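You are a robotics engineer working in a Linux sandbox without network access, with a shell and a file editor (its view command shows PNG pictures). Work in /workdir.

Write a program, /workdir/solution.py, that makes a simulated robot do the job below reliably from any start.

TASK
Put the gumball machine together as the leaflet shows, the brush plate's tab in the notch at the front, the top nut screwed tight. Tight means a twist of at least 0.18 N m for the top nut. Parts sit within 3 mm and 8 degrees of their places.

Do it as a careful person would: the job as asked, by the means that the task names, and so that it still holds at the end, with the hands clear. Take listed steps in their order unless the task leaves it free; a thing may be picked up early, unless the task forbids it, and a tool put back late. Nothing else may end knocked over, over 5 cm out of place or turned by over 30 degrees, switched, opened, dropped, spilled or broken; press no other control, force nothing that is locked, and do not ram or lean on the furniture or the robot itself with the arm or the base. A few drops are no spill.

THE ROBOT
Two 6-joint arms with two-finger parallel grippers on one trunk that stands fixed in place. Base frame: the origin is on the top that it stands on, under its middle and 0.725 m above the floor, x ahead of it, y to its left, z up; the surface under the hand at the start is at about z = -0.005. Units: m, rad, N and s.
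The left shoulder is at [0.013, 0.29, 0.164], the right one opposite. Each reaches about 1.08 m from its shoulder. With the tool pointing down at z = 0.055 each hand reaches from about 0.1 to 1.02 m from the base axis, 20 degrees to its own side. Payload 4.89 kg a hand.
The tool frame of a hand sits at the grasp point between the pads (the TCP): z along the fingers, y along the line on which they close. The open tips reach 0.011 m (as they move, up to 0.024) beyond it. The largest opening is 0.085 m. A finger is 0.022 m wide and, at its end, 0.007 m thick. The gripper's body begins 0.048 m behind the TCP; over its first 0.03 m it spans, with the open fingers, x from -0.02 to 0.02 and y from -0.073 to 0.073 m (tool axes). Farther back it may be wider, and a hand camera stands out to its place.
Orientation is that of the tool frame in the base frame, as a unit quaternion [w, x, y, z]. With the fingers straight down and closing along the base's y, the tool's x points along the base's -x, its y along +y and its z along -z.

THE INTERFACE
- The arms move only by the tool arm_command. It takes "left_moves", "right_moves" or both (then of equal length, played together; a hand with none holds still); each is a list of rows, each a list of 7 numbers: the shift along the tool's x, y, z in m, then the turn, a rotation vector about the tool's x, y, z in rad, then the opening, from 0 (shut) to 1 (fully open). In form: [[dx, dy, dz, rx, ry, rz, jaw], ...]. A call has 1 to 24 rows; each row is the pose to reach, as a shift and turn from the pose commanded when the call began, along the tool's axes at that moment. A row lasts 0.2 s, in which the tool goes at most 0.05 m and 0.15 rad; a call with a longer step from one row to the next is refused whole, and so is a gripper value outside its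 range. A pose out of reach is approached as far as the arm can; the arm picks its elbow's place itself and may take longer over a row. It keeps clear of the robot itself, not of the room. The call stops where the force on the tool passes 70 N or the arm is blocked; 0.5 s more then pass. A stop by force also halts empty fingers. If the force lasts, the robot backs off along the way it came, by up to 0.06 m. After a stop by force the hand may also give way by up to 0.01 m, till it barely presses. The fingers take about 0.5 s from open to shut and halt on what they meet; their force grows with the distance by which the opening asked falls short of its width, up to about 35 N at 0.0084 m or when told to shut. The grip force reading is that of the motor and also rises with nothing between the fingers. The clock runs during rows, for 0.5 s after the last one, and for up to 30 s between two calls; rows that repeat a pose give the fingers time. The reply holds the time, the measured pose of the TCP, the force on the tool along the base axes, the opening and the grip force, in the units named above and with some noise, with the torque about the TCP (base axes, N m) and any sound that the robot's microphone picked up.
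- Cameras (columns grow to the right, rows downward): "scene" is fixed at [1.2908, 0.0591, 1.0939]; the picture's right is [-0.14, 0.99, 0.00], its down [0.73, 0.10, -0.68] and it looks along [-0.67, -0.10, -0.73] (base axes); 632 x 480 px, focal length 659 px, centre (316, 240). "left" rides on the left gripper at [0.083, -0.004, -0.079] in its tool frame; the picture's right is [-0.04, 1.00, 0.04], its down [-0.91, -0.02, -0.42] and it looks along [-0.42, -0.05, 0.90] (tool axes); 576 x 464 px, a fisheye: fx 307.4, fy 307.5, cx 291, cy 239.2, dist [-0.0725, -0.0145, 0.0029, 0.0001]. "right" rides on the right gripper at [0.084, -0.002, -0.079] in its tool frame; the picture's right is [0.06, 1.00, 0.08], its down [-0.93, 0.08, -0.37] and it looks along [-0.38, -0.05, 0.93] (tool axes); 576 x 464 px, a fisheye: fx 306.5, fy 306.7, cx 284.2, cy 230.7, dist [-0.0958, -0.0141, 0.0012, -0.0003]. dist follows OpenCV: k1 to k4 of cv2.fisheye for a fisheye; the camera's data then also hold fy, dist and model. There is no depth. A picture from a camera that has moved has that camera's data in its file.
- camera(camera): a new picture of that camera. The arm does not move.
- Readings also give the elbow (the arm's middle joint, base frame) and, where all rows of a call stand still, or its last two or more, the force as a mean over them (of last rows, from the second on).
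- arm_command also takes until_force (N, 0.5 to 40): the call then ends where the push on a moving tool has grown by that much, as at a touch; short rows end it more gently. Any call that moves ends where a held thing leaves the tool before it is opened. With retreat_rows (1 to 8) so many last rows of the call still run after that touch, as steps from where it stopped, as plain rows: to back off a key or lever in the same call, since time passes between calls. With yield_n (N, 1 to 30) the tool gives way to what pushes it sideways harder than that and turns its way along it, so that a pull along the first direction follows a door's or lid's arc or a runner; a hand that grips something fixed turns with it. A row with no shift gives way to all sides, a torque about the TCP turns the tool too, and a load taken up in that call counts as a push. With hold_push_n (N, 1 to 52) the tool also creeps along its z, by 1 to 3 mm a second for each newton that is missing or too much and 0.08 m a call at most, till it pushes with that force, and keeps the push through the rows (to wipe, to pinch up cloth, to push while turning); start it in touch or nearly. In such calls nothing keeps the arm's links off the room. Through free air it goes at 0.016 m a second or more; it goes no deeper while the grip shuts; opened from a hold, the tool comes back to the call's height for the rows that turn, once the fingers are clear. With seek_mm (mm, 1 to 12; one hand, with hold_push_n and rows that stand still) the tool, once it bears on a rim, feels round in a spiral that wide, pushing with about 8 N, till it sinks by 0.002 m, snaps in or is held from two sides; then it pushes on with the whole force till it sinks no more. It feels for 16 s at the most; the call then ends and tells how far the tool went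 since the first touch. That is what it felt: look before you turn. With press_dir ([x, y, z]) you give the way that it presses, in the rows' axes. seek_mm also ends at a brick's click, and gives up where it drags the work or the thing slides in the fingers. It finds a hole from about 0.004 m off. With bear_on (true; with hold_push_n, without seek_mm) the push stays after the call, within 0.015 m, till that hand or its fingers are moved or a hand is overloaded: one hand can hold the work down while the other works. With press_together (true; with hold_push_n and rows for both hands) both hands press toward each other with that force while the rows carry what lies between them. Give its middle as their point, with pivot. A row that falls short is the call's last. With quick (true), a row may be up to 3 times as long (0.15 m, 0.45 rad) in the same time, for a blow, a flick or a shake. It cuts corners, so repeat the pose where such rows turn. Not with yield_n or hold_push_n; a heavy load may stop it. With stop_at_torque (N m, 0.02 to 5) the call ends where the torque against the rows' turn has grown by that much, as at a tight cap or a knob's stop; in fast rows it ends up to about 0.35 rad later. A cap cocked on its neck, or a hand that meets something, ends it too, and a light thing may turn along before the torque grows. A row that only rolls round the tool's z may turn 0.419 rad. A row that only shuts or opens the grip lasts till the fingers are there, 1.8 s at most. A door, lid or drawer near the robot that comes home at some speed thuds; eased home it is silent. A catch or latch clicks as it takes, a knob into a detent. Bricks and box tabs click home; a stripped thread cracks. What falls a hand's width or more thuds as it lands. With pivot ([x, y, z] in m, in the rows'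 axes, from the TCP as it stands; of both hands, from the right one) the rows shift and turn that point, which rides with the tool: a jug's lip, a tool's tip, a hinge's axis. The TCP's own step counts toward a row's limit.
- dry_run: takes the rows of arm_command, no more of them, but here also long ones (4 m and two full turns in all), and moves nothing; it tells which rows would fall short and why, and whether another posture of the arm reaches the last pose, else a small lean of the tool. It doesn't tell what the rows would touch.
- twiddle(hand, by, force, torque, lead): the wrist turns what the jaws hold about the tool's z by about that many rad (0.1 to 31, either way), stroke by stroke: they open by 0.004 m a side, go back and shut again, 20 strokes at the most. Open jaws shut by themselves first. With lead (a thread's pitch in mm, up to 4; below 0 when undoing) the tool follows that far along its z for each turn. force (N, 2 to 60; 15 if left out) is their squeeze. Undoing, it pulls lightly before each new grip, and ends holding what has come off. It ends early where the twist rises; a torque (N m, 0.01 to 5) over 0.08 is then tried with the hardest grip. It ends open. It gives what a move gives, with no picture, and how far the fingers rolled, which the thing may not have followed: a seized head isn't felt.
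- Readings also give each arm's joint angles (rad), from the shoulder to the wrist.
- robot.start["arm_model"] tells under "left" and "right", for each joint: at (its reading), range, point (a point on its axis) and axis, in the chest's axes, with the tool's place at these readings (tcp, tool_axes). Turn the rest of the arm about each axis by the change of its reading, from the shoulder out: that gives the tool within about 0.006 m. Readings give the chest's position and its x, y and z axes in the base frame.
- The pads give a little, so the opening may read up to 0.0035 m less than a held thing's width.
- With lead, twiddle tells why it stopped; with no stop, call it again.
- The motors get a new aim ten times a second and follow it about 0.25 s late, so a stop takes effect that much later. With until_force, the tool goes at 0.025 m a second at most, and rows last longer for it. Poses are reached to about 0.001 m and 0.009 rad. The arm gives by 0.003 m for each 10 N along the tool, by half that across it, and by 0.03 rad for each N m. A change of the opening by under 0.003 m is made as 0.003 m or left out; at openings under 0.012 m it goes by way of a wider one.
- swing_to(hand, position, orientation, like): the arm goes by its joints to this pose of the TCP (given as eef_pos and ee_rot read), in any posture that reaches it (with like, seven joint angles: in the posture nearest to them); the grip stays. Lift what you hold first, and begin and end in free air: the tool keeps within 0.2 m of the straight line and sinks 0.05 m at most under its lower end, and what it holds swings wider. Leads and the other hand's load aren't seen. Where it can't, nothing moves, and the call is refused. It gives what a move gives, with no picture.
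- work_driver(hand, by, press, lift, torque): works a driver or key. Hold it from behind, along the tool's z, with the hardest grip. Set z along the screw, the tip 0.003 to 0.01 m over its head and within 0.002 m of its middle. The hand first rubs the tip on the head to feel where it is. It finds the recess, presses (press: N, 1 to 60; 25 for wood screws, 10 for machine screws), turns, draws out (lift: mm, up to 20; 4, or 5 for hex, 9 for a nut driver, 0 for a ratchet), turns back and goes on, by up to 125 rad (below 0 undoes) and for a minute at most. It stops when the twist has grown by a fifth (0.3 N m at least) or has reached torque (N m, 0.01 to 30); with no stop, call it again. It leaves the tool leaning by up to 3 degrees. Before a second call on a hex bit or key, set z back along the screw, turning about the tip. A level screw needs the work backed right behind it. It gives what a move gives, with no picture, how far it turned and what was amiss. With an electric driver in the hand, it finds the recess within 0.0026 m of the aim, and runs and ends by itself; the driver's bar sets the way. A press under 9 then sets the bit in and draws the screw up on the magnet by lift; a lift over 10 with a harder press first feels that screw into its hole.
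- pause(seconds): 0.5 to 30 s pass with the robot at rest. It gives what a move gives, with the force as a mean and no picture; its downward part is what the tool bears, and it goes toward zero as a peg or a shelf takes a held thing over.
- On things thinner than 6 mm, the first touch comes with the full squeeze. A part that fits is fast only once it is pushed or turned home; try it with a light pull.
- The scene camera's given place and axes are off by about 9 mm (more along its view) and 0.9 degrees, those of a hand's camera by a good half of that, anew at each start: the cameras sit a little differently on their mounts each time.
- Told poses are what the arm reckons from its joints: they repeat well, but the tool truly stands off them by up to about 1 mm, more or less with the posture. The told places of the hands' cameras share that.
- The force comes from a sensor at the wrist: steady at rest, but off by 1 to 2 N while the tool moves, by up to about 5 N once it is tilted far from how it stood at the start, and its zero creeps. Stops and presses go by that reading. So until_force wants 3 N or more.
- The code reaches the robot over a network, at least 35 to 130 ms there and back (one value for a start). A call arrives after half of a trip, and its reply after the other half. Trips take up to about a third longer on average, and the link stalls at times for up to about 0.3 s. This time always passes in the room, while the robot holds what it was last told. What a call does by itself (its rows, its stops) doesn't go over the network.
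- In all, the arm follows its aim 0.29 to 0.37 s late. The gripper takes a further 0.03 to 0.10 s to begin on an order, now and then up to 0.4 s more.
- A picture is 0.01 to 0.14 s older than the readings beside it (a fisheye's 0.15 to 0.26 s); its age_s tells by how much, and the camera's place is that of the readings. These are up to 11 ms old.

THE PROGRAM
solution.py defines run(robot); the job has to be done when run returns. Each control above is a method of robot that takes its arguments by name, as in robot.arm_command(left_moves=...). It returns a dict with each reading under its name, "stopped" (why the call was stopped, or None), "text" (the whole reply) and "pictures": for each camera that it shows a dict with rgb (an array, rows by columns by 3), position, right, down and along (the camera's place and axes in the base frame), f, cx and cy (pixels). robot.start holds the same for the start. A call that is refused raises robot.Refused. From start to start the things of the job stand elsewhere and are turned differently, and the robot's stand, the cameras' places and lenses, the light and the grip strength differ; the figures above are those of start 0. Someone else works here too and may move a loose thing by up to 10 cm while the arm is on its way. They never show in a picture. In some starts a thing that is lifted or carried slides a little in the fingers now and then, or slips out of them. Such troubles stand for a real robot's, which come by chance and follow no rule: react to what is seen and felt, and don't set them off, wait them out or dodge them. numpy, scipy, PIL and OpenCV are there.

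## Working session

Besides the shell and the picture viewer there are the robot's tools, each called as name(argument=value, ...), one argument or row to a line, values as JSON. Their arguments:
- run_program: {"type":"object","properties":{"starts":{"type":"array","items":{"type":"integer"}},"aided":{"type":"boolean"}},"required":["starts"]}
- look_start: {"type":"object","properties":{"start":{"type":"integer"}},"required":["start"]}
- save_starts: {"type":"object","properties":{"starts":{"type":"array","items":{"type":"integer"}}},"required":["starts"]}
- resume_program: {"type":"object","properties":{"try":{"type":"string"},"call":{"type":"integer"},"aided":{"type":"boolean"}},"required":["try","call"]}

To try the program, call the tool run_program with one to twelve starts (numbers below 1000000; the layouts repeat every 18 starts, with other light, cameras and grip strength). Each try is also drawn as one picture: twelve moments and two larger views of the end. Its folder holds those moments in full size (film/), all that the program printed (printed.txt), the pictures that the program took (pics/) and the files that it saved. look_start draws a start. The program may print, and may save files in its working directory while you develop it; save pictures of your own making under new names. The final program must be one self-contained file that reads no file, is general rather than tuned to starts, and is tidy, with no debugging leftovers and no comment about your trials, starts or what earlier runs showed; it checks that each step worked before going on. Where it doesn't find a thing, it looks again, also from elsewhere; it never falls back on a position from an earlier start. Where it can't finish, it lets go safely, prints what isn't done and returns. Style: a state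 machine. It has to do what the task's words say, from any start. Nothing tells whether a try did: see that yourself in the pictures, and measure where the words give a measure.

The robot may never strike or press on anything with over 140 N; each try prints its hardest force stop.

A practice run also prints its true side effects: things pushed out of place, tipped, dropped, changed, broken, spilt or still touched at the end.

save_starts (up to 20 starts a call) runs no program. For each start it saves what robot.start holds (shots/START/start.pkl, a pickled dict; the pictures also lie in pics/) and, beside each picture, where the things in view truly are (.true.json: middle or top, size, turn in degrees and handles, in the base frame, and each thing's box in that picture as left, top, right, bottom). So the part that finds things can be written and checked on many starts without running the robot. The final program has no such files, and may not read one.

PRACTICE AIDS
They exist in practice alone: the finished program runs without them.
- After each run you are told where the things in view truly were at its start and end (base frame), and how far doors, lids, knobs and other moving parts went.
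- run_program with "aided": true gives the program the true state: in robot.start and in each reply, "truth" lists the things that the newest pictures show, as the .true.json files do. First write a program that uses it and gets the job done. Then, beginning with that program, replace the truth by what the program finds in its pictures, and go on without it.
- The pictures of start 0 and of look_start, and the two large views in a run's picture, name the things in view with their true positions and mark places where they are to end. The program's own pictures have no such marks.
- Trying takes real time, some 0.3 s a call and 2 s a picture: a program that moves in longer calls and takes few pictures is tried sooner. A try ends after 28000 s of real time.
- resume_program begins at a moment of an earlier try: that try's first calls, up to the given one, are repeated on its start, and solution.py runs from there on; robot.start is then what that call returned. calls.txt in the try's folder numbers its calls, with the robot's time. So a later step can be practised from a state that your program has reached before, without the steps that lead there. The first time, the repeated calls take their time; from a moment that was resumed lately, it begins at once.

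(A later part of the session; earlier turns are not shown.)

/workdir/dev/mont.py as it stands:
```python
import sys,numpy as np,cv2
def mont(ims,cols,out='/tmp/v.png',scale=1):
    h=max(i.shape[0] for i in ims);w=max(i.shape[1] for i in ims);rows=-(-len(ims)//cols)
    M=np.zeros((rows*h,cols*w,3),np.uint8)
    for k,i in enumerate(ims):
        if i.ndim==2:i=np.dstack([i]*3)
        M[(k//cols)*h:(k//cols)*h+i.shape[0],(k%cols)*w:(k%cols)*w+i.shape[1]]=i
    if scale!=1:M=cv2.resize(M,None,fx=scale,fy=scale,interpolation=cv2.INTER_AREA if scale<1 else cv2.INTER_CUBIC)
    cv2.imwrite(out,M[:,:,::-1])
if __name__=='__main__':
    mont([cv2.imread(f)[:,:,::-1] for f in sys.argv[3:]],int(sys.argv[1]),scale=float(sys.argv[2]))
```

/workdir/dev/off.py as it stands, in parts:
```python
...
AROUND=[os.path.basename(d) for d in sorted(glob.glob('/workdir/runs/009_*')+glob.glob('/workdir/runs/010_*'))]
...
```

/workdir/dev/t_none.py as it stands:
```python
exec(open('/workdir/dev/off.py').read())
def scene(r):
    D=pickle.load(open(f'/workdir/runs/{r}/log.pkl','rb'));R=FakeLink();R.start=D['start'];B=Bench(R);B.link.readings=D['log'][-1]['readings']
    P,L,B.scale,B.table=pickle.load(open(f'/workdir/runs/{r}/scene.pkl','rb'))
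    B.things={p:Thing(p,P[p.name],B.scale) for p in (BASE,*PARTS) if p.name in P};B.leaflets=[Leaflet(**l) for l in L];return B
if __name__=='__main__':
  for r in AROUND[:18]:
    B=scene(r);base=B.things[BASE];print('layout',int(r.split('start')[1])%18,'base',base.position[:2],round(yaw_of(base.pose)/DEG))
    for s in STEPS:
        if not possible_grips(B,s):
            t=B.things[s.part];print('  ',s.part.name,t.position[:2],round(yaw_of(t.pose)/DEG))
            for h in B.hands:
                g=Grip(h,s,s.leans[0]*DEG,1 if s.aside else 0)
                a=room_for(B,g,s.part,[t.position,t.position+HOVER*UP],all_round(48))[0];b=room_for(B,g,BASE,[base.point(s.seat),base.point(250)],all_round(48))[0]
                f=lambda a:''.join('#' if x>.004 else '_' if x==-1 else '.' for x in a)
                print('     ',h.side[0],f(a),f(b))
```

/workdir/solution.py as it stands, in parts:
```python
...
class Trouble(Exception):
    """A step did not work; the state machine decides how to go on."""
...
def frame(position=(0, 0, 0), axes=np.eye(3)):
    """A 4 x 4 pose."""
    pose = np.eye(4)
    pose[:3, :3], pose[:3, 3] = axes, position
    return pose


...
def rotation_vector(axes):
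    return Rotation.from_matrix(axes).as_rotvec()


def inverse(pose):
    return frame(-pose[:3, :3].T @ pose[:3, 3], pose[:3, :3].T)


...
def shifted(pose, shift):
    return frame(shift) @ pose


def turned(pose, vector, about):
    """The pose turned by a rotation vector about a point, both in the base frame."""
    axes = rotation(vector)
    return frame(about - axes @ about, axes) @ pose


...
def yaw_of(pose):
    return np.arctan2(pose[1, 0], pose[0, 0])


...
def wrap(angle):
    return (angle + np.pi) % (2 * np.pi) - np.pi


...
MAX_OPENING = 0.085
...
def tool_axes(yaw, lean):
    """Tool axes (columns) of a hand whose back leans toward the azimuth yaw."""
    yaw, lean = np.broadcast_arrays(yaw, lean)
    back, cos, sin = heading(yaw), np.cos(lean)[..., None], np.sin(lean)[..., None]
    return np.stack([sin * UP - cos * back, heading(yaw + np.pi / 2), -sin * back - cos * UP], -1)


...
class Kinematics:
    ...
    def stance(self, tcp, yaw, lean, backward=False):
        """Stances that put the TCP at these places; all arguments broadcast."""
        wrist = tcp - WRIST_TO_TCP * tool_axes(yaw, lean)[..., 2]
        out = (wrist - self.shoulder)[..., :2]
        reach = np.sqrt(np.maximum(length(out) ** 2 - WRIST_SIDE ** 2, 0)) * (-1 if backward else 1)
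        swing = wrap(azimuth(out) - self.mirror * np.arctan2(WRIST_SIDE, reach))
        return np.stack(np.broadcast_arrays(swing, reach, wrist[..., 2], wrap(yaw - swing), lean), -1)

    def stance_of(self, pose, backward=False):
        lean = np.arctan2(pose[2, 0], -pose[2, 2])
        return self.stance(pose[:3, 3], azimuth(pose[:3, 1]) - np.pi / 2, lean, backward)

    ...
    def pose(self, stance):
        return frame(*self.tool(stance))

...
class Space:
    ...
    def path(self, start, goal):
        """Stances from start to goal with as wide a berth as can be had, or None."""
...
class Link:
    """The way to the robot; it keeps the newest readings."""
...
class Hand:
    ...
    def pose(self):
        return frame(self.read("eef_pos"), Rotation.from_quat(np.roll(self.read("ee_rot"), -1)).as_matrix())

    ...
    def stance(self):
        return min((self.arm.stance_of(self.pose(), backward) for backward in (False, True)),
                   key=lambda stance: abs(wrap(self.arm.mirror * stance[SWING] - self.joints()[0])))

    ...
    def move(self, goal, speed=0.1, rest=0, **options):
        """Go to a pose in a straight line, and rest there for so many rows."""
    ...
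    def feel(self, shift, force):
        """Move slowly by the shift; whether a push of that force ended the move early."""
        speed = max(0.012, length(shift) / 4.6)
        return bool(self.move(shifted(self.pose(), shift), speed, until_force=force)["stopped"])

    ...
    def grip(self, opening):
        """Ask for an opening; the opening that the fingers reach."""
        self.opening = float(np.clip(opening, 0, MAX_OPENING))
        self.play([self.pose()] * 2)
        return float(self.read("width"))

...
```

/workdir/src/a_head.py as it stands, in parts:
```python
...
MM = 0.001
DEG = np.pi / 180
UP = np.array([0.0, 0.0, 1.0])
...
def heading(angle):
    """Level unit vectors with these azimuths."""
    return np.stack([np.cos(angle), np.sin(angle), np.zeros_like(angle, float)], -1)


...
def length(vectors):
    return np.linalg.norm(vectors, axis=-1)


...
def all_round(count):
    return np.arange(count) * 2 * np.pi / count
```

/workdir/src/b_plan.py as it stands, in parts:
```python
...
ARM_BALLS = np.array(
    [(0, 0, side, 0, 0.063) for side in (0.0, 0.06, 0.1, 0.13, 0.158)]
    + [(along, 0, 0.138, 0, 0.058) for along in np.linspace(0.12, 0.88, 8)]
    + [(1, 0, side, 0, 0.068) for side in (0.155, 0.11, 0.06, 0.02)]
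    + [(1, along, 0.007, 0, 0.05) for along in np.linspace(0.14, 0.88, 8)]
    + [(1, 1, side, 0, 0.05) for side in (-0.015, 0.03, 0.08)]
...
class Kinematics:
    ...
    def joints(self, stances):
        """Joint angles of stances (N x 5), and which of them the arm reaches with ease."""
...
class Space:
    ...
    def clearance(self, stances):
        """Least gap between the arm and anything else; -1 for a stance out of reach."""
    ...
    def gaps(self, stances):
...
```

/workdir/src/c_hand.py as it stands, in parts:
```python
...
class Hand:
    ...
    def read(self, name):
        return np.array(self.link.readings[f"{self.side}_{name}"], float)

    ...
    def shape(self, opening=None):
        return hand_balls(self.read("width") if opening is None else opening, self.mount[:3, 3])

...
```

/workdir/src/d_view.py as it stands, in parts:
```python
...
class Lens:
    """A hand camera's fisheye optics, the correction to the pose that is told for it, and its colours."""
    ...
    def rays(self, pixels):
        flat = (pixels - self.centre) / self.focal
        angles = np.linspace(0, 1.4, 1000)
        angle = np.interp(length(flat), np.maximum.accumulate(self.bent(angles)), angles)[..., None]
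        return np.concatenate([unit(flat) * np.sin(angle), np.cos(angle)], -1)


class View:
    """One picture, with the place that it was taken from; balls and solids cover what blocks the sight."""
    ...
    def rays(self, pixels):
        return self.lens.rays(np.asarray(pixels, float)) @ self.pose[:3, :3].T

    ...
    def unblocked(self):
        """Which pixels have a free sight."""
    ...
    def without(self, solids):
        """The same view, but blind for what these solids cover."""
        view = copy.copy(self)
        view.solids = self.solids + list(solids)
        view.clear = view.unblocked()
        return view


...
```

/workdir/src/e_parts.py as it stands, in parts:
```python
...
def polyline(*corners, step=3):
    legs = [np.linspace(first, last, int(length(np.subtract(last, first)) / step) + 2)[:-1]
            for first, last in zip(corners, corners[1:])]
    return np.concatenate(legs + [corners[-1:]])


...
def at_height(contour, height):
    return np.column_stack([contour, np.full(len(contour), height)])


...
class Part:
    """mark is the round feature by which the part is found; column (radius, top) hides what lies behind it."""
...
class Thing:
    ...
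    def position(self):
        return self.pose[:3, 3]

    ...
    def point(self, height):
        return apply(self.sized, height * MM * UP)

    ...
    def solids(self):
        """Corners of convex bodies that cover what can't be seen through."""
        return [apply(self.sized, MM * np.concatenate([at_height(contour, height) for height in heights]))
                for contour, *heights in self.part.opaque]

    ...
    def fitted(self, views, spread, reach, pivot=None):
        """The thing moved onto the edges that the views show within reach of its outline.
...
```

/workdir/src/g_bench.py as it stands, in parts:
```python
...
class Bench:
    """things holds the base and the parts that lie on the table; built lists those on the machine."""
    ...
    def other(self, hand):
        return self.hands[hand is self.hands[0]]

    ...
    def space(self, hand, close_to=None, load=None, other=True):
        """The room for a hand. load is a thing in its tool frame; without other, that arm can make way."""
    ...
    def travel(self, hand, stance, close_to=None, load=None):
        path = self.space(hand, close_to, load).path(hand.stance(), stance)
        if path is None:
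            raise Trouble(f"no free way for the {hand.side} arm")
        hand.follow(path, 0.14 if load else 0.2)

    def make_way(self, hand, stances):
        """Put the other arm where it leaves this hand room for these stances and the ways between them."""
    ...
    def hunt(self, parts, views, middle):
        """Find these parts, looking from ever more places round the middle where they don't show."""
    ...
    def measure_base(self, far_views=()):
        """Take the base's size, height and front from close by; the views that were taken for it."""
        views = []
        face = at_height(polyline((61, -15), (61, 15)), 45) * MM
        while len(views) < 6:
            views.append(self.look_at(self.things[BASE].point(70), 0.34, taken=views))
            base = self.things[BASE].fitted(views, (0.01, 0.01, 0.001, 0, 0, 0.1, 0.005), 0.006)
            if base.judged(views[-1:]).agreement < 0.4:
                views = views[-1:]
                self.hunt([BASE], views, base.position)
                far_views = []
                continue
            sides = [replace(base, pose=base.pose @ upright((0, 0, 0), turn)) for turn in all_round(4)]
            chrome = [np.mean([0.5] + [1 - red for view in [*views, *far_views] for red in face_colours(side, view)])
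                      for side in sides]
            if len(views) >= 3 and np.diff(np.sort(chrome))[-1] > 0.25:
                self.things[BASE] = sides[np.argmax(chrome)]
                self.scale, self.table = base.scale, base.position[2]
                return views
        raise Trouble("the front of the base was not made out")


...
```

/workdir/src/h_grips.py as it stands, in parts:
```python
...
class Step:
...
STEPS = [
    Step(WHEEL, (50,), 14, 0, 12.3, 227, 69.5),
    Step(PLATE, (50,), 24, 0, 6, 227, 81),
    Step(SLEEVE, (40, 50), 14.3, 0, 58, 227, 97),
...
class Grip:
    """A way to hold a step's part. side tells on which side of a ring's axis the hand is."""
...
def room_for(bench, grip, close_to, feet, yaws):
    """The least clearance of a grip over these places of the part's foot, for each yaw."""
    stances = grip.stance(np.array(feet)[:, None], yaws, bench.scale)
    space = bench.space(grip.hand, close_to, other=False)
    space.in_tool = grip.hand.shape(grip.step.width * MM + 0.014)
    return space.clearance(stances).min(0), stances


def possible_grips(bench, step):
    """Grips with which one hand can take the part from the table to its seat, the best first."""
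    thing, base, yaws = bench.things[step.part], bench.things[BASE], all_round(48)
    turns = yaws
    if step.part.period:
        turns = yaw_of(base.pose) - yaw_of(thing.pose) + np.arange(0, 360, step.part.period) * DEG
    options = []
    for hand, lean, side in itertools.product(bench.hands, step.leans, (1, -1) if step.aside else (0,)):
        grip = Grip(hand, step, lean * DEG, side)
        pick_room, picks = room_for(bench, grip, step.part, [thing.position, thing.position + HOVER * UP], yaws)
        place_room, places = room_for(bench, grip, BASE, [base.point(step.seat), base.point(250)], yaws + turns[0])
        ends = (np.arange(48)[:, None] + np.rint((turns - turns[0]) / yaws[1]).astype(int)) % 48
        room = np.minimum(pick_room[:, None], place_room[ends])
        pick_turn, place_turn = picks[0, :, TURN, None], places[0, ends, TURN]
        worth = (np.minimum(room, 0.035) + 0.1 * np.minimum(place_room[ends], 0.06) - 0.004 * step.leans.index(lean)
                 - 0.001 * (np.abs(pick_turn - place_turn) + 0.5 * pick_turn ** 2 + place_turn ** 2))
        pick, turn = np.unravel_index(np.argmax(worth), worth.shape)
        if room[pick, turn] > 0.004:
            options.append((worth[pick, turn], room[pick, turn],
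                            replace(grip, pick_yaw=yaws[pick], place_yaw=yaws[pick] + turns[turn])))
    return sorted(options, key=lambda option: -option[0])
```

```bash
cd /workdir && cat > /tmp/t.py <<'EOF'
__name__='x'
exec(open('/workdir/dev/t_none.py').read())
for lay,part,hi in [(4,WHEEL,1),(4,GASKET,1),(4,NUT,1),(6,WHEEL,1),(10,WHEEL,1),(10,PLATE,1),(11,NUT,1),(15,NUT,0),(17,PLATE,1),(8,BASE,0)]:
    B=scene(AROUND[lay]);h=B.hands[hi]
    s=[s for s in STEPS if s.part is part or part is BASE][-1];t=B.things[part]
    g=Grip(h,s,s.leans[0]*DEG,1 if s.aside else 0)
    feet=[t.position,t.position+HOVER*UP] if part is not BASE else [t.point(s.seat),t.point(250)]
    room,st=room_for(B,g,part,feet,all_round(48));k=np.argmax(room)
    sp=B.space(h,part,other=False);sp.in_tool=h.shape(s.width*MM+.014);G=sp.gaps(st[:,k])
    print(lay,part.name,'best',room[k].round(4),'ball',G.argmin(1),len(ARM_BALLS),G.min(1),{p.name:round(length((o.position-t.position)[:2]),3) for p,o in B.things.items() if 0<length(o.position-t.position)<.2})
EOF
python /tmp/t.py
```

```text
4 candy wheel best -0.0038 ball [8 7] 31 [-0.0038  0.0321] {'base': np.float64(0.173), 'lid': np.float64(0.183)}
4 gasket best -0.0003 ball [8 7] 31 [-0.0003  0.021 ] {}
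4 top nut best -0.0189 ball [25 43] 31 [-0.0189  0.0777] {'base': np.float64(0.197), 'brush plate': np.float64(0.145), 'globe': np.float64(0.18)}
6 candy wheel best -0.0087 ball [8 7] 31 [-0.0087  0.022 ] {'base': np.float64(0.161), 'rod sleeve': np.float64(0.148)}
10 candy wheel best -0.0176 ball [8 8] 31 [-0.0176  0.0176] {}
10 brush plate best 0.0162 ball [40 42] 31 [0.0162 0.0298] {'base': np.float64(0.162), 'globe': np.float64(0.186)}
11 top nut best -0.0079 ball [26 38] 31 [-0.0079  0.0141] {'base': np.float64(0.113), 'brush plate': np.float64(0.086)}
15 top nut best -0.0199 ball [25 25] 31 [-0.0199  0.0677] {'candy wheel': np.float64(0.086), 'globe': np.float64(0.195)}
17 brush plate best 0.0024 ball [37 32] 31 [0.0024 0.035 ] {'rod sleeve': np.float64(0.141), 'lid': np.float64(0.166)}
8 base best 0.0021 ball [14 14] 31 [0.0021 0.0084] {'brush plate': np.float64(0.187)}
```

```bash
cd /workdir && python - <<'EOF'
import re
p='src/g_bench.py';s=open(p).read()
s=s.replace("        face = at_height(polyline((61, -15), (61, 15)), 45) * MM\n","")
open(p,'w').write(s)
EOF
cat > src/i_job.py <<'EOF'


# ---------------------------------------------------------------------------------------------
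# The job
# ---------------------------------------------------------------------------------------------

class State(Enum):
    SURVEY = auto()
    CHOOSE = auto()
    APPROACH = auto()
    GRASP = auto()
    CARRY = auto()
    AIM = auto()
    LOWER = auto()
    RELEASE = auto()
    INSPECT = auto()
    TIGHTEN = auto()
    RECOVER = auto()
    FINISH = auto()
    DONE = auto()


class Job:
    def __init__(self, robot):
        self.bench = Bench(robot)
        self.state = State.SURVEY
        self.grip = self.held = None

    def run(self):
        while self.state is not State.DONE:
            self.state = self.act()

    def act(self):
        try:
            return getattr(self, self.state.name.lower())()
        except Trouble as trouble:
            print(f"{self.state.name}: {trouble}")
            return State.RECOVER

    @property
    def step(self):
        return STEPS[len(self.bench.built)]

    @property
    def hand(self):
        return self.grip.hand

    @property
    def base(self):
        return self.bench.things[BASE]

    def metres(self, size):
        return size * self.bench.scale * MM

    def load(self):
        """The held part in the base frame."""
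        return replace(self.held, pose=self.hand.pose() @ self.held.pose)

    def survey(self):
        self.bench.survey()
        return State.CHOOSE

    def choose(self):
        grips = possible_grips(self.bench, self.step)
        if not grips:
            raise Trouble("no grip")
        self.grip = grips[0][2]
        return State.APPROACH

    def over_part(self, height):
        return self.grip.stance(self.bench.things[self.step.part].position + height * UP, self.grip.pick_yaw,
                                self.bench.scale)

    def approach(self):
        bench, hand, part = self.bench, self.hand, self.step.part
        over_rod = self.grip.stance(self.base.point(250), self.grip.place_yaw, bench.scale)
        bench.make_way(hand, [self.over_part(HOVER), self.over_part(0), over_rod])
        hand.opening = MAX_OPENING
        for height in (HOVER, 0.035):
            bench.travel(hand, self.over_part(height), close_to=part)
            view, was = bench.look(hand), bench.things[part]
            thing = was.fitted([view], (0.01, 0.01, 0.001, 0, 0, 0.2 * bool(part.period), 0), 0.007)
            note("seen", thing, was)
            if thing.agreement < 0.45:
                bench.hunt([part], [view], was.position)
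                return State.CHOOSE
            bench.things[part] = thing
        return State.GRASP

    def grasp(self):
        bench, hand, step = self.bench, self.hand, self.step
        hand.grip(self.metres(step.width) + 0.016)
        goal = hand.arm.pose(self.over_part(0))
        hand.move(shifted(goal, 0.025 * UP))
        if hand.feel(goal[:3, 3] - hand.pose()[:3, 3], 4):
            note("touch", hand.pose()[2, 3] - goal[2, 3])
            if hand.pose()[2, 3] > goal[2, 3] + 0.003:
                raise Trouble(f"the fingers met something above the {step.part.name}")
            hand.move(shifted(hand.pose(), 0.002 * UP))
        width = hand.grip(0)
        note("width", width, self.metres(step.width))
        thing = bench.things.pop(step.part)
        self.held = replace(thing, pose=inverse(hand.pose()) @ thing.pose)
        self.check_hold(bench.look(hand))
        hand.move(shifted(hand.pose(), 0.02 * UP), 0.04)
        hand.move(shifted(goal, HOVER * UP), rest=2)
        self.check_hold(bench.look(hand))
        return State.CARRY

    def check_hold(self, view):
        """See how the part sits between the fingers."""
        tool, load, step = self.hand.pose(), self.load(), self.step
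        pivot = frame(load.point(step.low + 5) + self.grip.side * self.metres(step.aside) * tool[:3, 1],
                      tool[:3, :3] @ tool_axes(0, self.grip.lean).T)
        thing = load.fitted([view], (0.002, 0.0005, 0.002, 0.5 * DEG, 3 * DEG, 3 * DEG * bool(step.part.period), 0),
                            0.005, pivot)
        note("held", thing, load, pivot)
        if thing.agreement > 0.4:
            self.held = replace(thing, pose=inverse(tool) @ thing.pose)

    def holding_at(self, height):
        """The tool's pose that holds the part upright on the machine's axis, with its foot at this height."""
        tool = frame(axes=tool_axes(self.grip.place_yaw, self.grip.lean))
        tool = turned(tool, np.cross((tool @ self.held.pose)[:3, 2], UP), np.zeros(3))
        if self.step.part is PLATE:
            tool = turned(tool, (yaw_of(self.base.pose) - yaw_of(tool @ self.held.pose)) * UP, np.zeros(3))
        return shifted(tool, self.base.point(height) - (tool @ self.held.pose)[:3, 3])

    def carry(self):
        self.bench.travel(self.hand, self.hand.arm.stance_of(self.holding_at(262)), load=self.held)
        return State.AIM

    def aim(self):
        bench, hand = self.bench, self.hand
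        above, views = self.holding_at(245), []
        for side in (1, -1):
            hand.move(shifted(above, side * (self.metres(self.step.part.radius) + 0.035) * above[:3, 1]), rest=3)
            views.append(bench.look(hand).without(self.load().solids()))
        base = self.base.fitted(views, (0.01, 0.01, 0.002, 0, 0, 0.03, 0), 0.005)
        note("base", base, self.base)
        for view in views:
            note("  single", base.fitted([view], (0.01, 0.01, 0, 0, 0, 0.03, 0), 0.002), base)
        if base.agreement > 0.3:
            bench.things[BASE] = base
        hand.move(self.holding_at(245), rest=3)
        self.check_hold(bench.look(hand))
        hand.move(self.holding_at(232), 0.05, rest=3)
        bench.look(hand)
        return State.LOWER

    def height(self):
        """Where the held part's foot is on the machine."""
        return (self.load().position[2] - self.base.position[2]) / self.metres(1)

    def lower(self):
        hand, step = self.hand, self.step
        for height in (220, 205, 190, 150, 110, 98, 88, 60):
            goal = self.holding_at(height)
            stopped = hand.move(goal, 0.02, rest=2, until_force=4)["stopped"]
            note("lower", height, round(self.height(), 1), hand.read("force"), hand.read("moment"), stopped)
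            self.bench.look(hand)
            if stopped:
                break
        return State.TIGHTEN if step.part is NUT else State.RELEASE

    def release(self):
        bench, hand, step = self.bench, self.hand, self.step
        hand.move(shifted(hand.pose(), 0.001 * UP))
        hand.grip(self.metres(step.width) + 0.012)
        bench.look(hand)
        hand.move(self.holding_at(250), rest=2)
        bench.look(hand)
        bench.built.append(step.part)
        self.held = None
        return State.CHOOSE

    def tighten(self):
        return State.DONE

    def recover(self):
        return State.DONE


def run(robot):
    Job(robot).run()
EOF
cat > dev/wrap.py <<'EOF'


# ---- development wrapper ----
import pickle,time,os,sys,glob,traceback
np.set_printoptions(precision=4,suppress=True,linewidth=200)
class Dv: calls=0;robot=None;pics=0;job=None;stop=None;resume=None;scene=()
def _ids(): return {**{'P'+k:v for k,v in globals().items() if isinstance(v,Part)},**{'S%d'%i:s for i,s in enumerate(STEPS)},**{'T'+s.name:s for s in State},**{'C'+k:v for k,v in globals().items() if isinstance(v,type) and v.__module__==Part.__module__},'robot':Dv.robot}
def dump(o,f):
    I={id(v):k for k,v in _ids().items() if v is not None}
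    class P(pickle.Pickler):
        def persistent_id(s,x): return I.get(id(x))
    with open(f,'wb') as h: P(h).dump(o)
def undump(f):
    I=_ids()
    class U(pickle.Unpickler):
        def persistent_load(s,k): return I[k]
    return U(open(f,'rb')).load()
Lens.__getstate__=lambda s:{**{k:v for k,v in vars(s).items() if k!='all_rays'},'_shape':s.all_rays.shape}
def _set(s,d): h,w,_=d.pop('_shape');vars(s).update(d);s.all_rays=s.rays(np.stack(np.meshgrid(np.arange(w),np.arange(h)),-1))
Lens.__setstate__=_set
View.__getstate__=lambda s:{k:v for k,v in vars(s).items() if k in('rgb','lens','told','balls','solids')}
def _setv(s,d): vars(s).update(d);s.smooth=cv2.GaussianBlur(s.rgb.astype(np.float32),(0,0),0.8);s.clear=s.unblocked()
View.__setstate__=_setv
def note(tag,*a):
    if a and isinstance(a[0],Thing):
        t,w=a[:2];R=a[2][:3,:3] if len(a)>2 else np.eye(3)
        print('   ',tag,t.part.name,'pic',Dv.pics-1,'agree %.2f seen %.2f'%(t.agreement,t.seen),'shift',((t.position-w.position)@R*1e3).round(2),'turn',(rotation_vector(t.pose[:3,:3]@w.pose[:3,:3].T)@R/DEG).round(2),'at',t.position)
    else: print('   ',tag,*a)
_call=Link.call
def call(s,control,**k):
    Dv.calls+=1;r=_call(s,control,**k)
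    with open('replies.txt','a') as f: f.write(f'--- {Dv.calls} {control} { {a:b for a,b in k.items() if "moves" not in a} }\n{r.get("text")}\n')
    for l in r.get('text','').split('\n'):
        if re_sound(l): print('    !',Dv.calls,l)
    return r
def re_sound(l): return any(w in l for w in('sound','heard','click','thud','crack','left the','slip'))
Link.call=call
_look=Bench.look
def look(s,hand):
    v=_look(s,hand);j=Dv.job
    dump(dict(view=v,side=hand.side,tool=hand.pose(),state=j.state.name,things=s.things,built=s.built,held=j.held,grip=j.grip and {k:v for k,v in vars(j.grip).items() if k!='hand'},scale=s.scale,table=s.table,call=Dv.calls,readings={k:v for k,v in s.link.readings.items() if k not in('pictures','arm_model')}),'pic%03d.pkl'%Dv.pics);Dv.pics+=1
    return v
Bench.look=look
_act=Job.act
def act(s):
    n=len(s.bench.built)
    if Dv.stop and (n,s.state.name)==Dv.stop and Dv.acted: return State.DONE
    Dv.acted=True
    rd=s.bench.link.readings;s.bench.link.readings={k:v for k,v in rd.items() if k!='pictures'}
    dump((s,Dv.calls,Dv.pics),'state%d.pkl'%Dv.calls) if not os.path.exists('state%d.pkl'%Dv.calls) else None
    print('[call %d t %.0f real %.0f] %d %s'%(Dv.calls,rd['time'],time.time()-Dv.t0,n,s.state.name),flush=True)
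    r=_act(s)
    if s.state is State.CHOOSE and s.grip: print('    grip',s.grip.hand.side,{k:round(v/DEG) if isinstance(v,float) else v for k,v in vars(s.grip).items() if k not in('hand','step')})
    return r
Job.act=act
def run(robot):
    Dv.robot=robot;Dv.t0=time.time();Dv.acted=False
    if Dv.resume:
        Dv.job,Dv.calls,Dv.pics=undump(glob.glob('/workdir/runs/%s*/state%d.pkl'%Dv.resume)[0]);Dv.job.bench.link.readings=robot.start
    else: Dv.job=Job(robot)
    try: (probe if 'probe' in globals() else Job.run)(Dv.job)
    except Exception: traceback.print_exc(file=sys.stdout)
EOF
cat > dev/build.sh <<'EOF'
#!/bin/bash
# usage: build.sh "python statements" [extra file]
cd /workdir; cat src/*.py dev/wrap.py $2 > solution.py; echo "$1" >> solution.py; python -c "import ast;ast.parse(open('solution.py').read())"
EOF
chmod +x dev/build.sh; dev/build.sh "Dv.stop=(1,'CHOOSE')"
```

```text
(no output)
```

run_program(
  starts=[0],
  aided=true,
)

```text
start 0: the program ran to its end; ended at 148 s after 74 calls; force stops 0; side effects: none; picture: runs/011_start0/film.png
truly, at the start (base frame, m): candy wheel middle [0.52, -0.192, 0.009], turned 179.0 degrees; brush plate middle [0.373, 0.004, 0.003], turned 74.0 degrees; rod sleeve middle [0.24, -0.238, 0.036], turned -81.0 degrees; gasket middle [0.639, -0.306, -0.001], turned -49.0 degrees; globe middle [0.166, 0.175, 0.053], turned -151.0 degrees; gumball machine lid middle [0.489, -0.347, 0.011], turned -23.0 degrees; top nut middle [0.21, -0.124, 0.007], turned 105.0 degrees; leaflet middle [0.356, -0.508, 0.123], turned 146.0 degrees; gumball machine base middle [0.324, -0.137, 0.111], turned -175.0 degrees
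truly, at the end (base frame, m): candy wheel middle [0.325, -0.143, 0.081], turned -179.0 degrees; brush plate middle [0.373, 0.004, 0.003], turned 74.0 degrees; rod sleeve middle [0.24, -0.238, 0.036], turned -81.0 degrees; gasket middle [0.639, -0.306, -0.001], turned -49.0 degrees; globe middle [0.166, 0.175, 0.053], turned -151.0 degrees; gumball machine lid middle [0.489, -0.347, 0.011], turned -23.0 degrees; top nut middle [0.21, -0.124, 0.007], turned 105.0 degrees; gumball machine base middle [0.324, -0.137, 0.111], turned -175.0 degrees; leaflet middle [0.356, -0.508, 0.123], turned 146.0 degrees
[call 0 t 0 real 0] 0 SURVEY
[call 31 t 80 real 72] 0 CHOOSE
    grip right {'lean': 50, 'side': 0, 'pick_yaw': 15, 'place_yaw': 21}
[call 31 t 80 real 72] 0 APPROACH
    seen candy wheel pic 13 agree 0.99 seen 1.00 shift [1.2  1.17 1.91] turn [ 0.    0.   -0.32] at [ 0.5211 -0.1916 -0.0035]
    seen candy wheel pic 14 agree 1.00 seen 1.00 shift [-0.05  0.14 -0.65] turn [ 0.    0.   -0.05] at [ 0.5211 -0.1915 -0.0042]
[call 36 t 95 real 83] 0 GRASP
    width 0.0145 0.014346769554136295
    held candy wheel pic 15 agree 0.99 seen 0.57 shift [-0.34  0.5  -0.26] turn [-0.35  0.16 -1.92] at [ 0.5206 -0.1911 -0.0044]
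    held candy wheel pic 16 agree 0.76 seen 0.58 shift [-0.08  0.01 -0.16] turn [-0.03 -0.43 -0.34] at [ 0.5207 -0.1913  0.0958]
[call 44 t 106 real 94] 0 CARRY
[call 45 t 112 real 101] 0 AIM
    base base pic 18 agree 0.70 seen 0.75 shift [1.63 1.16 1.04] turn [ 0.    0.   -0.78] at [ 0.3263 -0.1428 -0.0044]
      single base pic 18 agree 0.77 seen 0.39 shift [-0.33 -0.19  0.  ] turn [0.   0.   0.47] at [ 0.326  -0.1429 -0.0044]
      single base pic 18 agree 0.75 seen 0.35 shift [0.64 0.27 0.  ] turn [0.   0.   0.84] at [ 0.327  -0.1425 -0.0044]
    held candy wheel pic 19 agree 0.91 seen 0.56 shift [ 0.31 -0.29  0.48] turn [-0.5  -0.01 -0.17] at [ 0.3269 -0.1423  0.2472]
[call 53 t 122 real 115] 0 LOWER
    lower 220 219.9 [-1.1 -0.1  0.2] [ 0.09 -0.19  0.03] None
    lower 205 205.2 [ 0.1 -0.8 -0.3] [ 0.12 -0.01 -0.08] None
    lower 190 189.5 [-0.5 -0.3 -0.7] [ 0.06 -0.03 -0.01] None
    lower 150 150.2 [-0.6 -0.6  0. ] [ 0.1  -0.11 -0.04] None
    lower 110 110.2 [-0.3 -0.6 -0.4] [ 0.1  -0.05 -0.04] None
    lower 98 98.3 [-0.9 -0.7 -1.1] [ 0.08 -0.02 -0.03] None
    lower 88 87.8 [-0.3 -0.4 -0.7] [ 0.06  0.   -0.04] None
    lower 60 70.6 [-0.3  0.2  0.3] [0.03 0.02 0.01] stopped in row 7 (right hand): the force on the tool changed by as much as was asked; the commanded pose now lies on the row's line, as far along as the tool got
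[call 69 t 142 real 143] 0 RELEASE
```

```bash
cd /workdir && cat > dev/pics.py <<'EOF'
exec(open('/workdir/dev/off.py').read())
exec(open('/workdir/dev/wrap.py').read())
def pic(run,i): return undump(glob.glob(f'/workdir/runs/{run}*/pic{i:03d}.pkl')[0])
def held(p): return replace(p['held'],pose=p['tool']@p['held'].pose)
def show(run,I,cols=3,scale=.8): mont([pic(run,i)['view'].rgb for i in I],cols,scale=scale)
if len(sys.argv)>2 and sys.argv[0].endswith('pics.py'):
    if os.path.exists('/tmp/v.png'): os.remove('/tmp/v.png')
    show(sys.argv[1],[int(a) for a in sys.argv[2:]])
EOF
python dev/pics.py 011 14 16 17 18 20 28 29 30; tail -40 runs/011_start0/replies.txt | cut -c1-250
```

```text
left_elbow: [-0.1041, 0.62, 0.5011]
right_eef_pos: [0.3369, -0.1388, 0.1043]
right_ee_rot: [-0.421, -0.166, 0.889, -0.067]
right_force: [-0.1, 0.0, -0.9]
right_mean force: [-0.27, -0.09, -0.9]
right_moment: [0.02, 0.07, 0.0]
right_width: 0.0265
right_grasp_force: 0.1
right_joint angles: [0.412, 0.396, 0.0, 1.772, 1.29, 1.517, 0.017]
right_elbow: [0.2078, -0.348, 0.5559]
right joints allow a turn about the tool's z of: [2.967, -2.967]
chest position: [0.0001, -0.0002, 0.164]
chest axes: [[1.0, 0.0, 0.0], [0.0, 1.0, 0.0], [0.0, 0.0, 1.0]]
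--- 72 camera {'camera': 'right'}
taken
--- 73 arm_command {}
time: 148.1
left_eef_pos: [0.0769, 0.1793, 0.4174]
left_ee_rot: [0.0, 0.108, 0.994, -0.001]
left_force: [0.5, 0.0, 0.2]
left_mean force: [0.31, 0.06, 0.25]
left_moment: [0.0, 0.06, 0.01]
left_width: 0.0853
left_grasp_force: 0.0
left_joint angles: [0.911, -0.653, 0.0, 1.81, 1.157, 1.571, 0.695]
left_elbow: [-0.1041, 0.62, 0.5011]
right_eef_pos: [0.3372, -0.1387, 0.2874]
right_ee_rot: [-0.418, -0.164, 0.891, -0.07]
right_force: [-0.4, 0.0, -1.3]
right_mean force: [-0.58, -0.43, -0.7]
right_moment: [-0.01, 0.08, -0.01]
right_width: 0.0265
right_grasp_force: 0.1
right_joint angles: [0.414, 0.239, 0.0, 1.48, 0.843, 1.52, 0.026]
right_elbow: [0.149, -0.373, 0.5771]
right joints allow a turn about the tool's z of: [2.967, -2.967]
chest position: [0.0001, -0.0002, 0.164]
chest axes: [[1.0, 0.0, 0.0], [0.0, 1.0, 0.0], [0.0, 0.0, 1.0]]
--- 74 camera {'camera': 'right'}
taken
```

View /tmp/v.png

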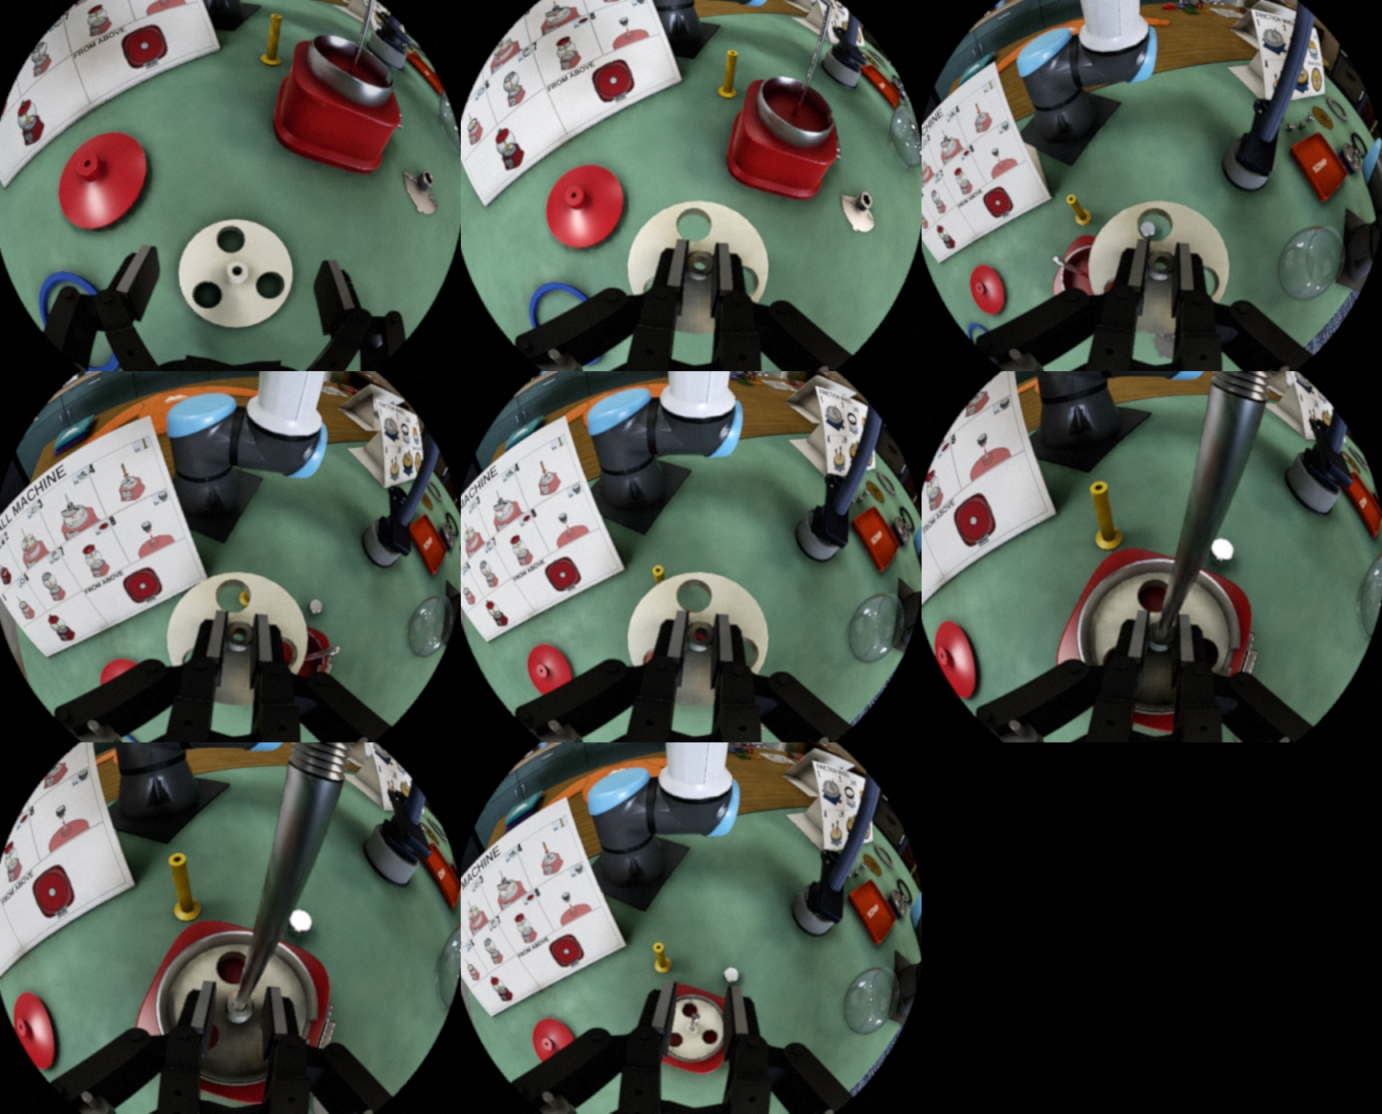

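```bash
cd /workdir && python - <<'EOF'
p='dev/wrap.py';s=open(p).read()
s=s.replace("""    if Dv.stop and (n,s.state.name)==Dv.stop and Dv.acted: return State.DONE
    Dv.acted=True
""","")
s=s.replace("""    r=_act(s)
""","""    if Dv.stop and (n,s.state.name)==Dv.stop and Dv.acted: return State.DONE
    Dv.acted=True
    r=_act(s)
""")
open(p,'w').write(s)
p='src/i_job.py';s=open(p).read()
s=s.replace("""hand.move(shifted(above, side * (self.metres(self.step.part.radius) + 0.035) * above[:3, 1]), rest=3)""","""hand.move(shifted(above, 0.12 * heading(self.grip.place_yaw + side * 50 * DEG)), rest=3)""")
open(p,'w').write(s)
EOF
dev/build.sh "Dv.stop=(3,'CHOOSE');Dv.resume=('011',69)"
```

```text
(no output)
```

resume_program(
  try="011_start0",
  call=69,
  aided=true,
)

```text
start 0: the program ran to its end; ended at 237 s after 62 calls; force stops 0; side effects: gum sleeve is still touched; picture: runs/012_start0/film.png
truly, at the start (base frame, m): candy wheel middle [0.52, -0.192, 0.009], turned 179.0 degrees; brush plate middle [0.373, 0.004, 0.003], turned 74.0 degrees; rod sleeve middle [0.24, -0.238, 0.036], turned -81.0 degrees; gasket middle [0.639, -0.306, -0.001], turned -49.0 degrees; globe middle [0.166, 0.175, 0.053], turned -151.0 degrees; gumball machine lid middle [0.489, -0.347, 0.011], turned -23.0 degrees; top nut middle [0.21, -0.124, 0.007], turned 105.0 degrees; leaflet middle [0.356, -0.508, 0.123], turned 146.0 degrees; gumball machine base middle [0.324, -0.137, 0.111], turned -175.0 degrees
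truly, at the end (base frame, m): candy wheel middle [0.325, -0.143, 0.081], turned -179.0 degrees; brush plate middle [0.323, -0.128, 0.087], turned -175.0 degrees; rod sleeve middle [0.24, -0.239, 0.135], turned -81.0 degrees; gasket middle [0.639, -0.306, -0.001], turned -49.0 degrees; globe middle [0.166, 0.175, 0.053], turned -151.0 degrees; gumball machine lid middle [0.489, -0.347, 0.011], turned -23.0 degrees; top nut middle [0.21, -0.124, 0.007], turned 105.0 degrees; gumball machine base middle [0.324, -0.137, 0.111], turned -175.0 degrees; leaflet middle [0.356, -0.508, 0.123], turned 146.0 degrees
  seen brush plate pic 32 agree 0.83 seen 1.00 shift [0.42 0.05 0.04] turn [ 0.    0.   -0.05] at [ 0.3591  0.0098 -0.0052]
[call 79 t 157 real 13] 1 GRASP
    width 0.0235 0.024594462092805077
    held brush plate pic 33 agree 0.70 seen 0.68 shift [-0.69  0.08 -1.29] turn [-0.52  1.29  0.04] at [ 0.3585  0.0095 -0.0065]
    held brush plate pic 34 agree 0.63 seen 0.68 shift [0.14 0.13 1.15] turn [0.52 1.24 0.34] at [0.3583 0.009  0.0947]
[call 87 t 168 real 24] 1 CARRY
[call 89 t 177 real 33] 1 AIM
    base base pic 36 agree 0.84 seen 1.60 shift [-2.63 -0.9  -0.67] turn [0.   0.   1.33] at [ 0.3237 -0.1437 -0.0051]
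      single base pic 36 agree 0.80 seen 0.77 shift [-0.36 -0.04  0.  ] turn [0.   0.   0.42] at [ 0.3233 -0.1437 -0.0051]
      single base pic 36 agree 0.87 seen 0.84 shift [ 0.1  -0.12  0.  ] turn [ 0.    0.   -0.28] at [ 0.3238 -0.1438 -0.0051]
    held brush plate pic 37 agree 0.63 seen 0.68 shift [0.35 0.18 1.38] turn [ 0.22 -1.89 -0.08] at [ 0.3232 -0.143   0.2471]
[call 97 t 188 real 49] 1 LOWER
    lower 220 219.7 [ 0.1 -0.5  1. ] [0.09 0.17 0.09] None
    lower 205 204.8 [-0.2  0.   0.7] [0.03 0.11 0.06] None
    lower 190 190.1 [-1.1 -0.3  0.9] [0.07 0.06 0.13] None
    lower 150 149.9 [-0.6 -0.3  0.5] [0.05 0.06 0.11] None
    lower 110 110.3 [-0.4 -0.8  0.9] [0.1  0.12 0.13] None
    lower 98 98.1 [-0.7 -0.5  0.6] [0.07 0.05 0.12] None
    lower 88 87.7 [-1.2 -0.2  1.2] [0.07 0.07 0.13] None
    lower 60 82.7 [-0.2 -0.4  2.1] [0.08 0.03 0.11] stopped in row 4 (right hand): the force on the tool changed by as much as was asked; the commanded pose now lies on the row's line, as far along as the tool got
[call 113 t 208 real 80] 1 RELEASE
[call 118 t 214 real 87] 2 CHOOSE
    grip left {'lean': 40, 'side': 0, 'pick_yaw': 210, 'place_yaw': 315}
[call 118 t 214 real 87] 2 APPROACH
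    seen rod sleeve pic 49 agree 0.79 seen 1.00 shift [-1.1   0.05 -0.85] turn [0. 0. 0.] at [ 0.2383 -0.2389 -0.0063]
    seen rod sleeve pic 50 agree 0.87 seen 1.00 shift [ 0.12 -0.21  0.77] turn [0. 0. 0.] at [ 0.2384 -0.2391 -0.0055]
[call 123 t 226 real 97] 2 GRASP
    width 0.0132 0.014654200330296359
    held rod sleeve pic 51 agree 0.61 seen 0.67 shift [-0.08  0.64  0.86] turn [-0.11 -0.39 -0.  ] at [ 0.2388 -0.2396 -0.0046]
    held rod sleeve pic 52 agree 0.50 seen 0.67 shift [ 0.23  0.12 -0.6 ] turn [0.11 0.04 0.  ] at [ 0.2386 -0.239   0.0942]
[call 131 t 237 real 108] 2 CARRY
CARRY: no free way for the left arm
[call 131 t 237 real 108] 2 RECOVER
```

```bash
cd /workdir && cat >> dev/pics.py <<'EOF'
def state(run,c): return undump(glob.glob(f'/workdir/runs/{run}*/state{c}.pkl')[0])[0]
EOF
cat > /tmp/t.py <<'EOF'
exec(open('/workdir/dev/pics.py').read())
j=state('012',131);B=j.bench;h=j.hand
g=h.arm.stance_of(j.holding_at(262));sp=B.space(h,load=j.held)
print(h.stance(),g,B.other(h).stance(),sp.clearance(np.array([h.stance(),g])),h.arm.joints(g[None]));G=sp.gaps(np.array([h.stance(),g]));print(G.argmin(1),G.min(1))
print(B.space(h,load=j.held,other=False).clearance(g))
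EOF
python /tmp/t.py; python dev/pics.py 012 32 34 35 38 46 48 50 52
```

```text
[-1.3412  0.7309  0.3633 -1.2768  0.7053] [-0.8885  0.7664  0.5335  0.1031  0.6995] [1.5612 0.2017 0.6596 1.6304 0.0019] [ 0.0445 -1.    ] (array([[0.8885, 0.9374, 0.1502, 0.3907, 1.5045, 0.079 ]]), array([False]))
[49 49] [0.0445 0.0236]
-1.0
```

View /tmp/v.png

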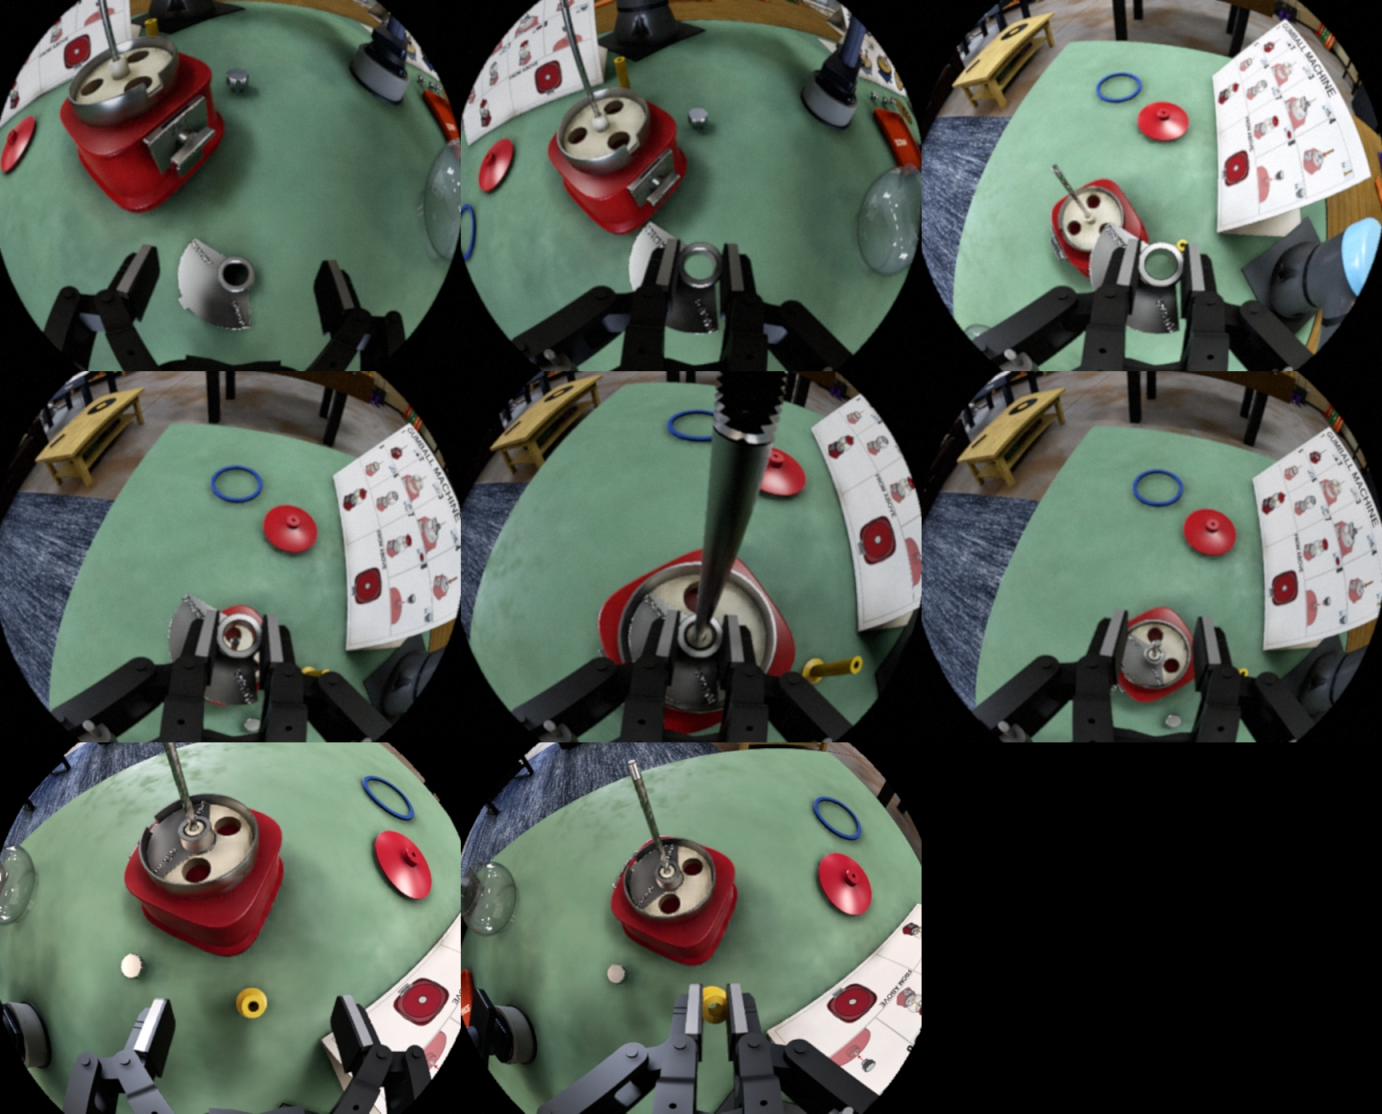

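```bash
cd /workdir && python - <<'EOF'
p='src/h_grips.py';s=open(p).read()
s=s.replace("base.point(250)], yaws + turns[0])","base.point(275)], yaws + turns[0])")
s=s.replace("""        pick, turn = np.unravel""","""        worth -= 0.03 * np.maximum(1 - hand.arm.joints(places[1])[0][ends, 2], 0)
        pick, turn = np.unravel""")
s=s.replace("Step(WHEEL, (50,), 14, 0, 12.3, 227, 69.5)","Step(WHEEL, (50,), 14, 0, 12.3, 227, 70.3)").replace("227, 81)","227, 82)")
open(p,'w').write(s)
EOF
dev/build.sh "Dv.stop=(5,'CHOOSE');Dv.resume=('012',118)"; tail -3 runs/012_start0/calls.txt; head -2 runs/012_start0/calls.txt
```

```text
129 234.9 s arm_command
130 236.9 s arm_command
131 237.0 s camera
1 3.7 s arm_command
2 6.9 s arm_command
```

resume_program(
  try="012_start0",
  call=118,
  aided=true,
)

```text
start 0: the program ran to its end; ended at 253 s after 18 calls; force stops 0; side effects: gum sleeve is still touched; picture: runs/013_start0/film.png
truly, at the start (base frame, m): candy wheel middle [0.52, -0.192, 0.009], turned 179.0 degrees; brush plate middle [0.373, 0.004, 0.003], turned 74.0 degrees; rod sleeve middle [0.24, -0.238, 0.036], turned -81.0 degrees; gasket middle [0.639, -0.306, -0.001], turned -49.0 degrees; globe middle [0.166, 0.175, 0.053], turned -151.0 degrees; gumball machine lid middle [0.489, -0.347, 0.011], turned -23.0 degrees; top nut middle [0.21, -0.124, 0.007], turned 105.0 degrees; leaflet middle [0.356, -0.508, 0.123], turned 146.0 degrees; gumball machine base middle [0.324, -0.137, 0.111], turned -175.0 degrees
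truly, at the end (base frame, m): candy wheel middle [0.325, -0.143, 0.081], turned -179.0 degrees; brush plate middle [0.323, -0.128, 0.087], turned -175.0 degrees; rod sleeve middle [0.224, -0.122, 0.286], turned -82.0 degrees; gasket middle [0.639, -0.306, -0.001], turned -49.0 degrees; globe middle [0.166, 0.175, 0.053], turned -151.0 degrees; gumball machine lid middle [0.489, -0.347, 0.011], turned -23.0 degrees; top nut middle [0.21, -0.124, 0.007], turned 105.0 degrees; gumball machine base middle [0.324, -0.137, 0.111], turned -175.0 degrees
[call 118 t 214 real 0] 2 CHOOSE
    grip left {'lean': 40, 'side': 0, 'pick_yaw': 210, 'place_yaw': 210}
[call 118 t 214 real 0] 2 APPROACH
    seen rod sleeve pic 49 agree 0.78 seen 1.00 shift [-1.06  0.09 -0.45] turn [0. 0. 0.] at [ 0.2383 -0.2389 -0.0059]
    seen rod sleeve pic 50 agree 0.86 seen 1.00 shift [-0.01 -0.04 -0.19] turn [0. 0. 0.] at [ 0.2383 -0.2389 -0.0061]
[call 123 t 226 real 10] 2 GRASP
    width 0.0132 0.014654200330296359
    held rod sleeve pic 51 agree 0.64 seen 0.67 shift [-0.4   0.75  0.72] turn [ 0.19 -0.15  0.  ] at [ 0.239  -0.2393 -0.0053]
    held rod sleeve pic 52 agree 0.54 seen 0.64 shift [-0.11  0.02 -0.05] turn [ 0.09  0.08 -0.  ] at [ 0.2389 -0.2393  0.0951]
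[call 131 t 237 real 21] 2 CARRY
[call 133 t 248 real 35] 2 AIM
AIM: the left arm fell short
[call 136 t 253 real 42] 2 RECOVER
```

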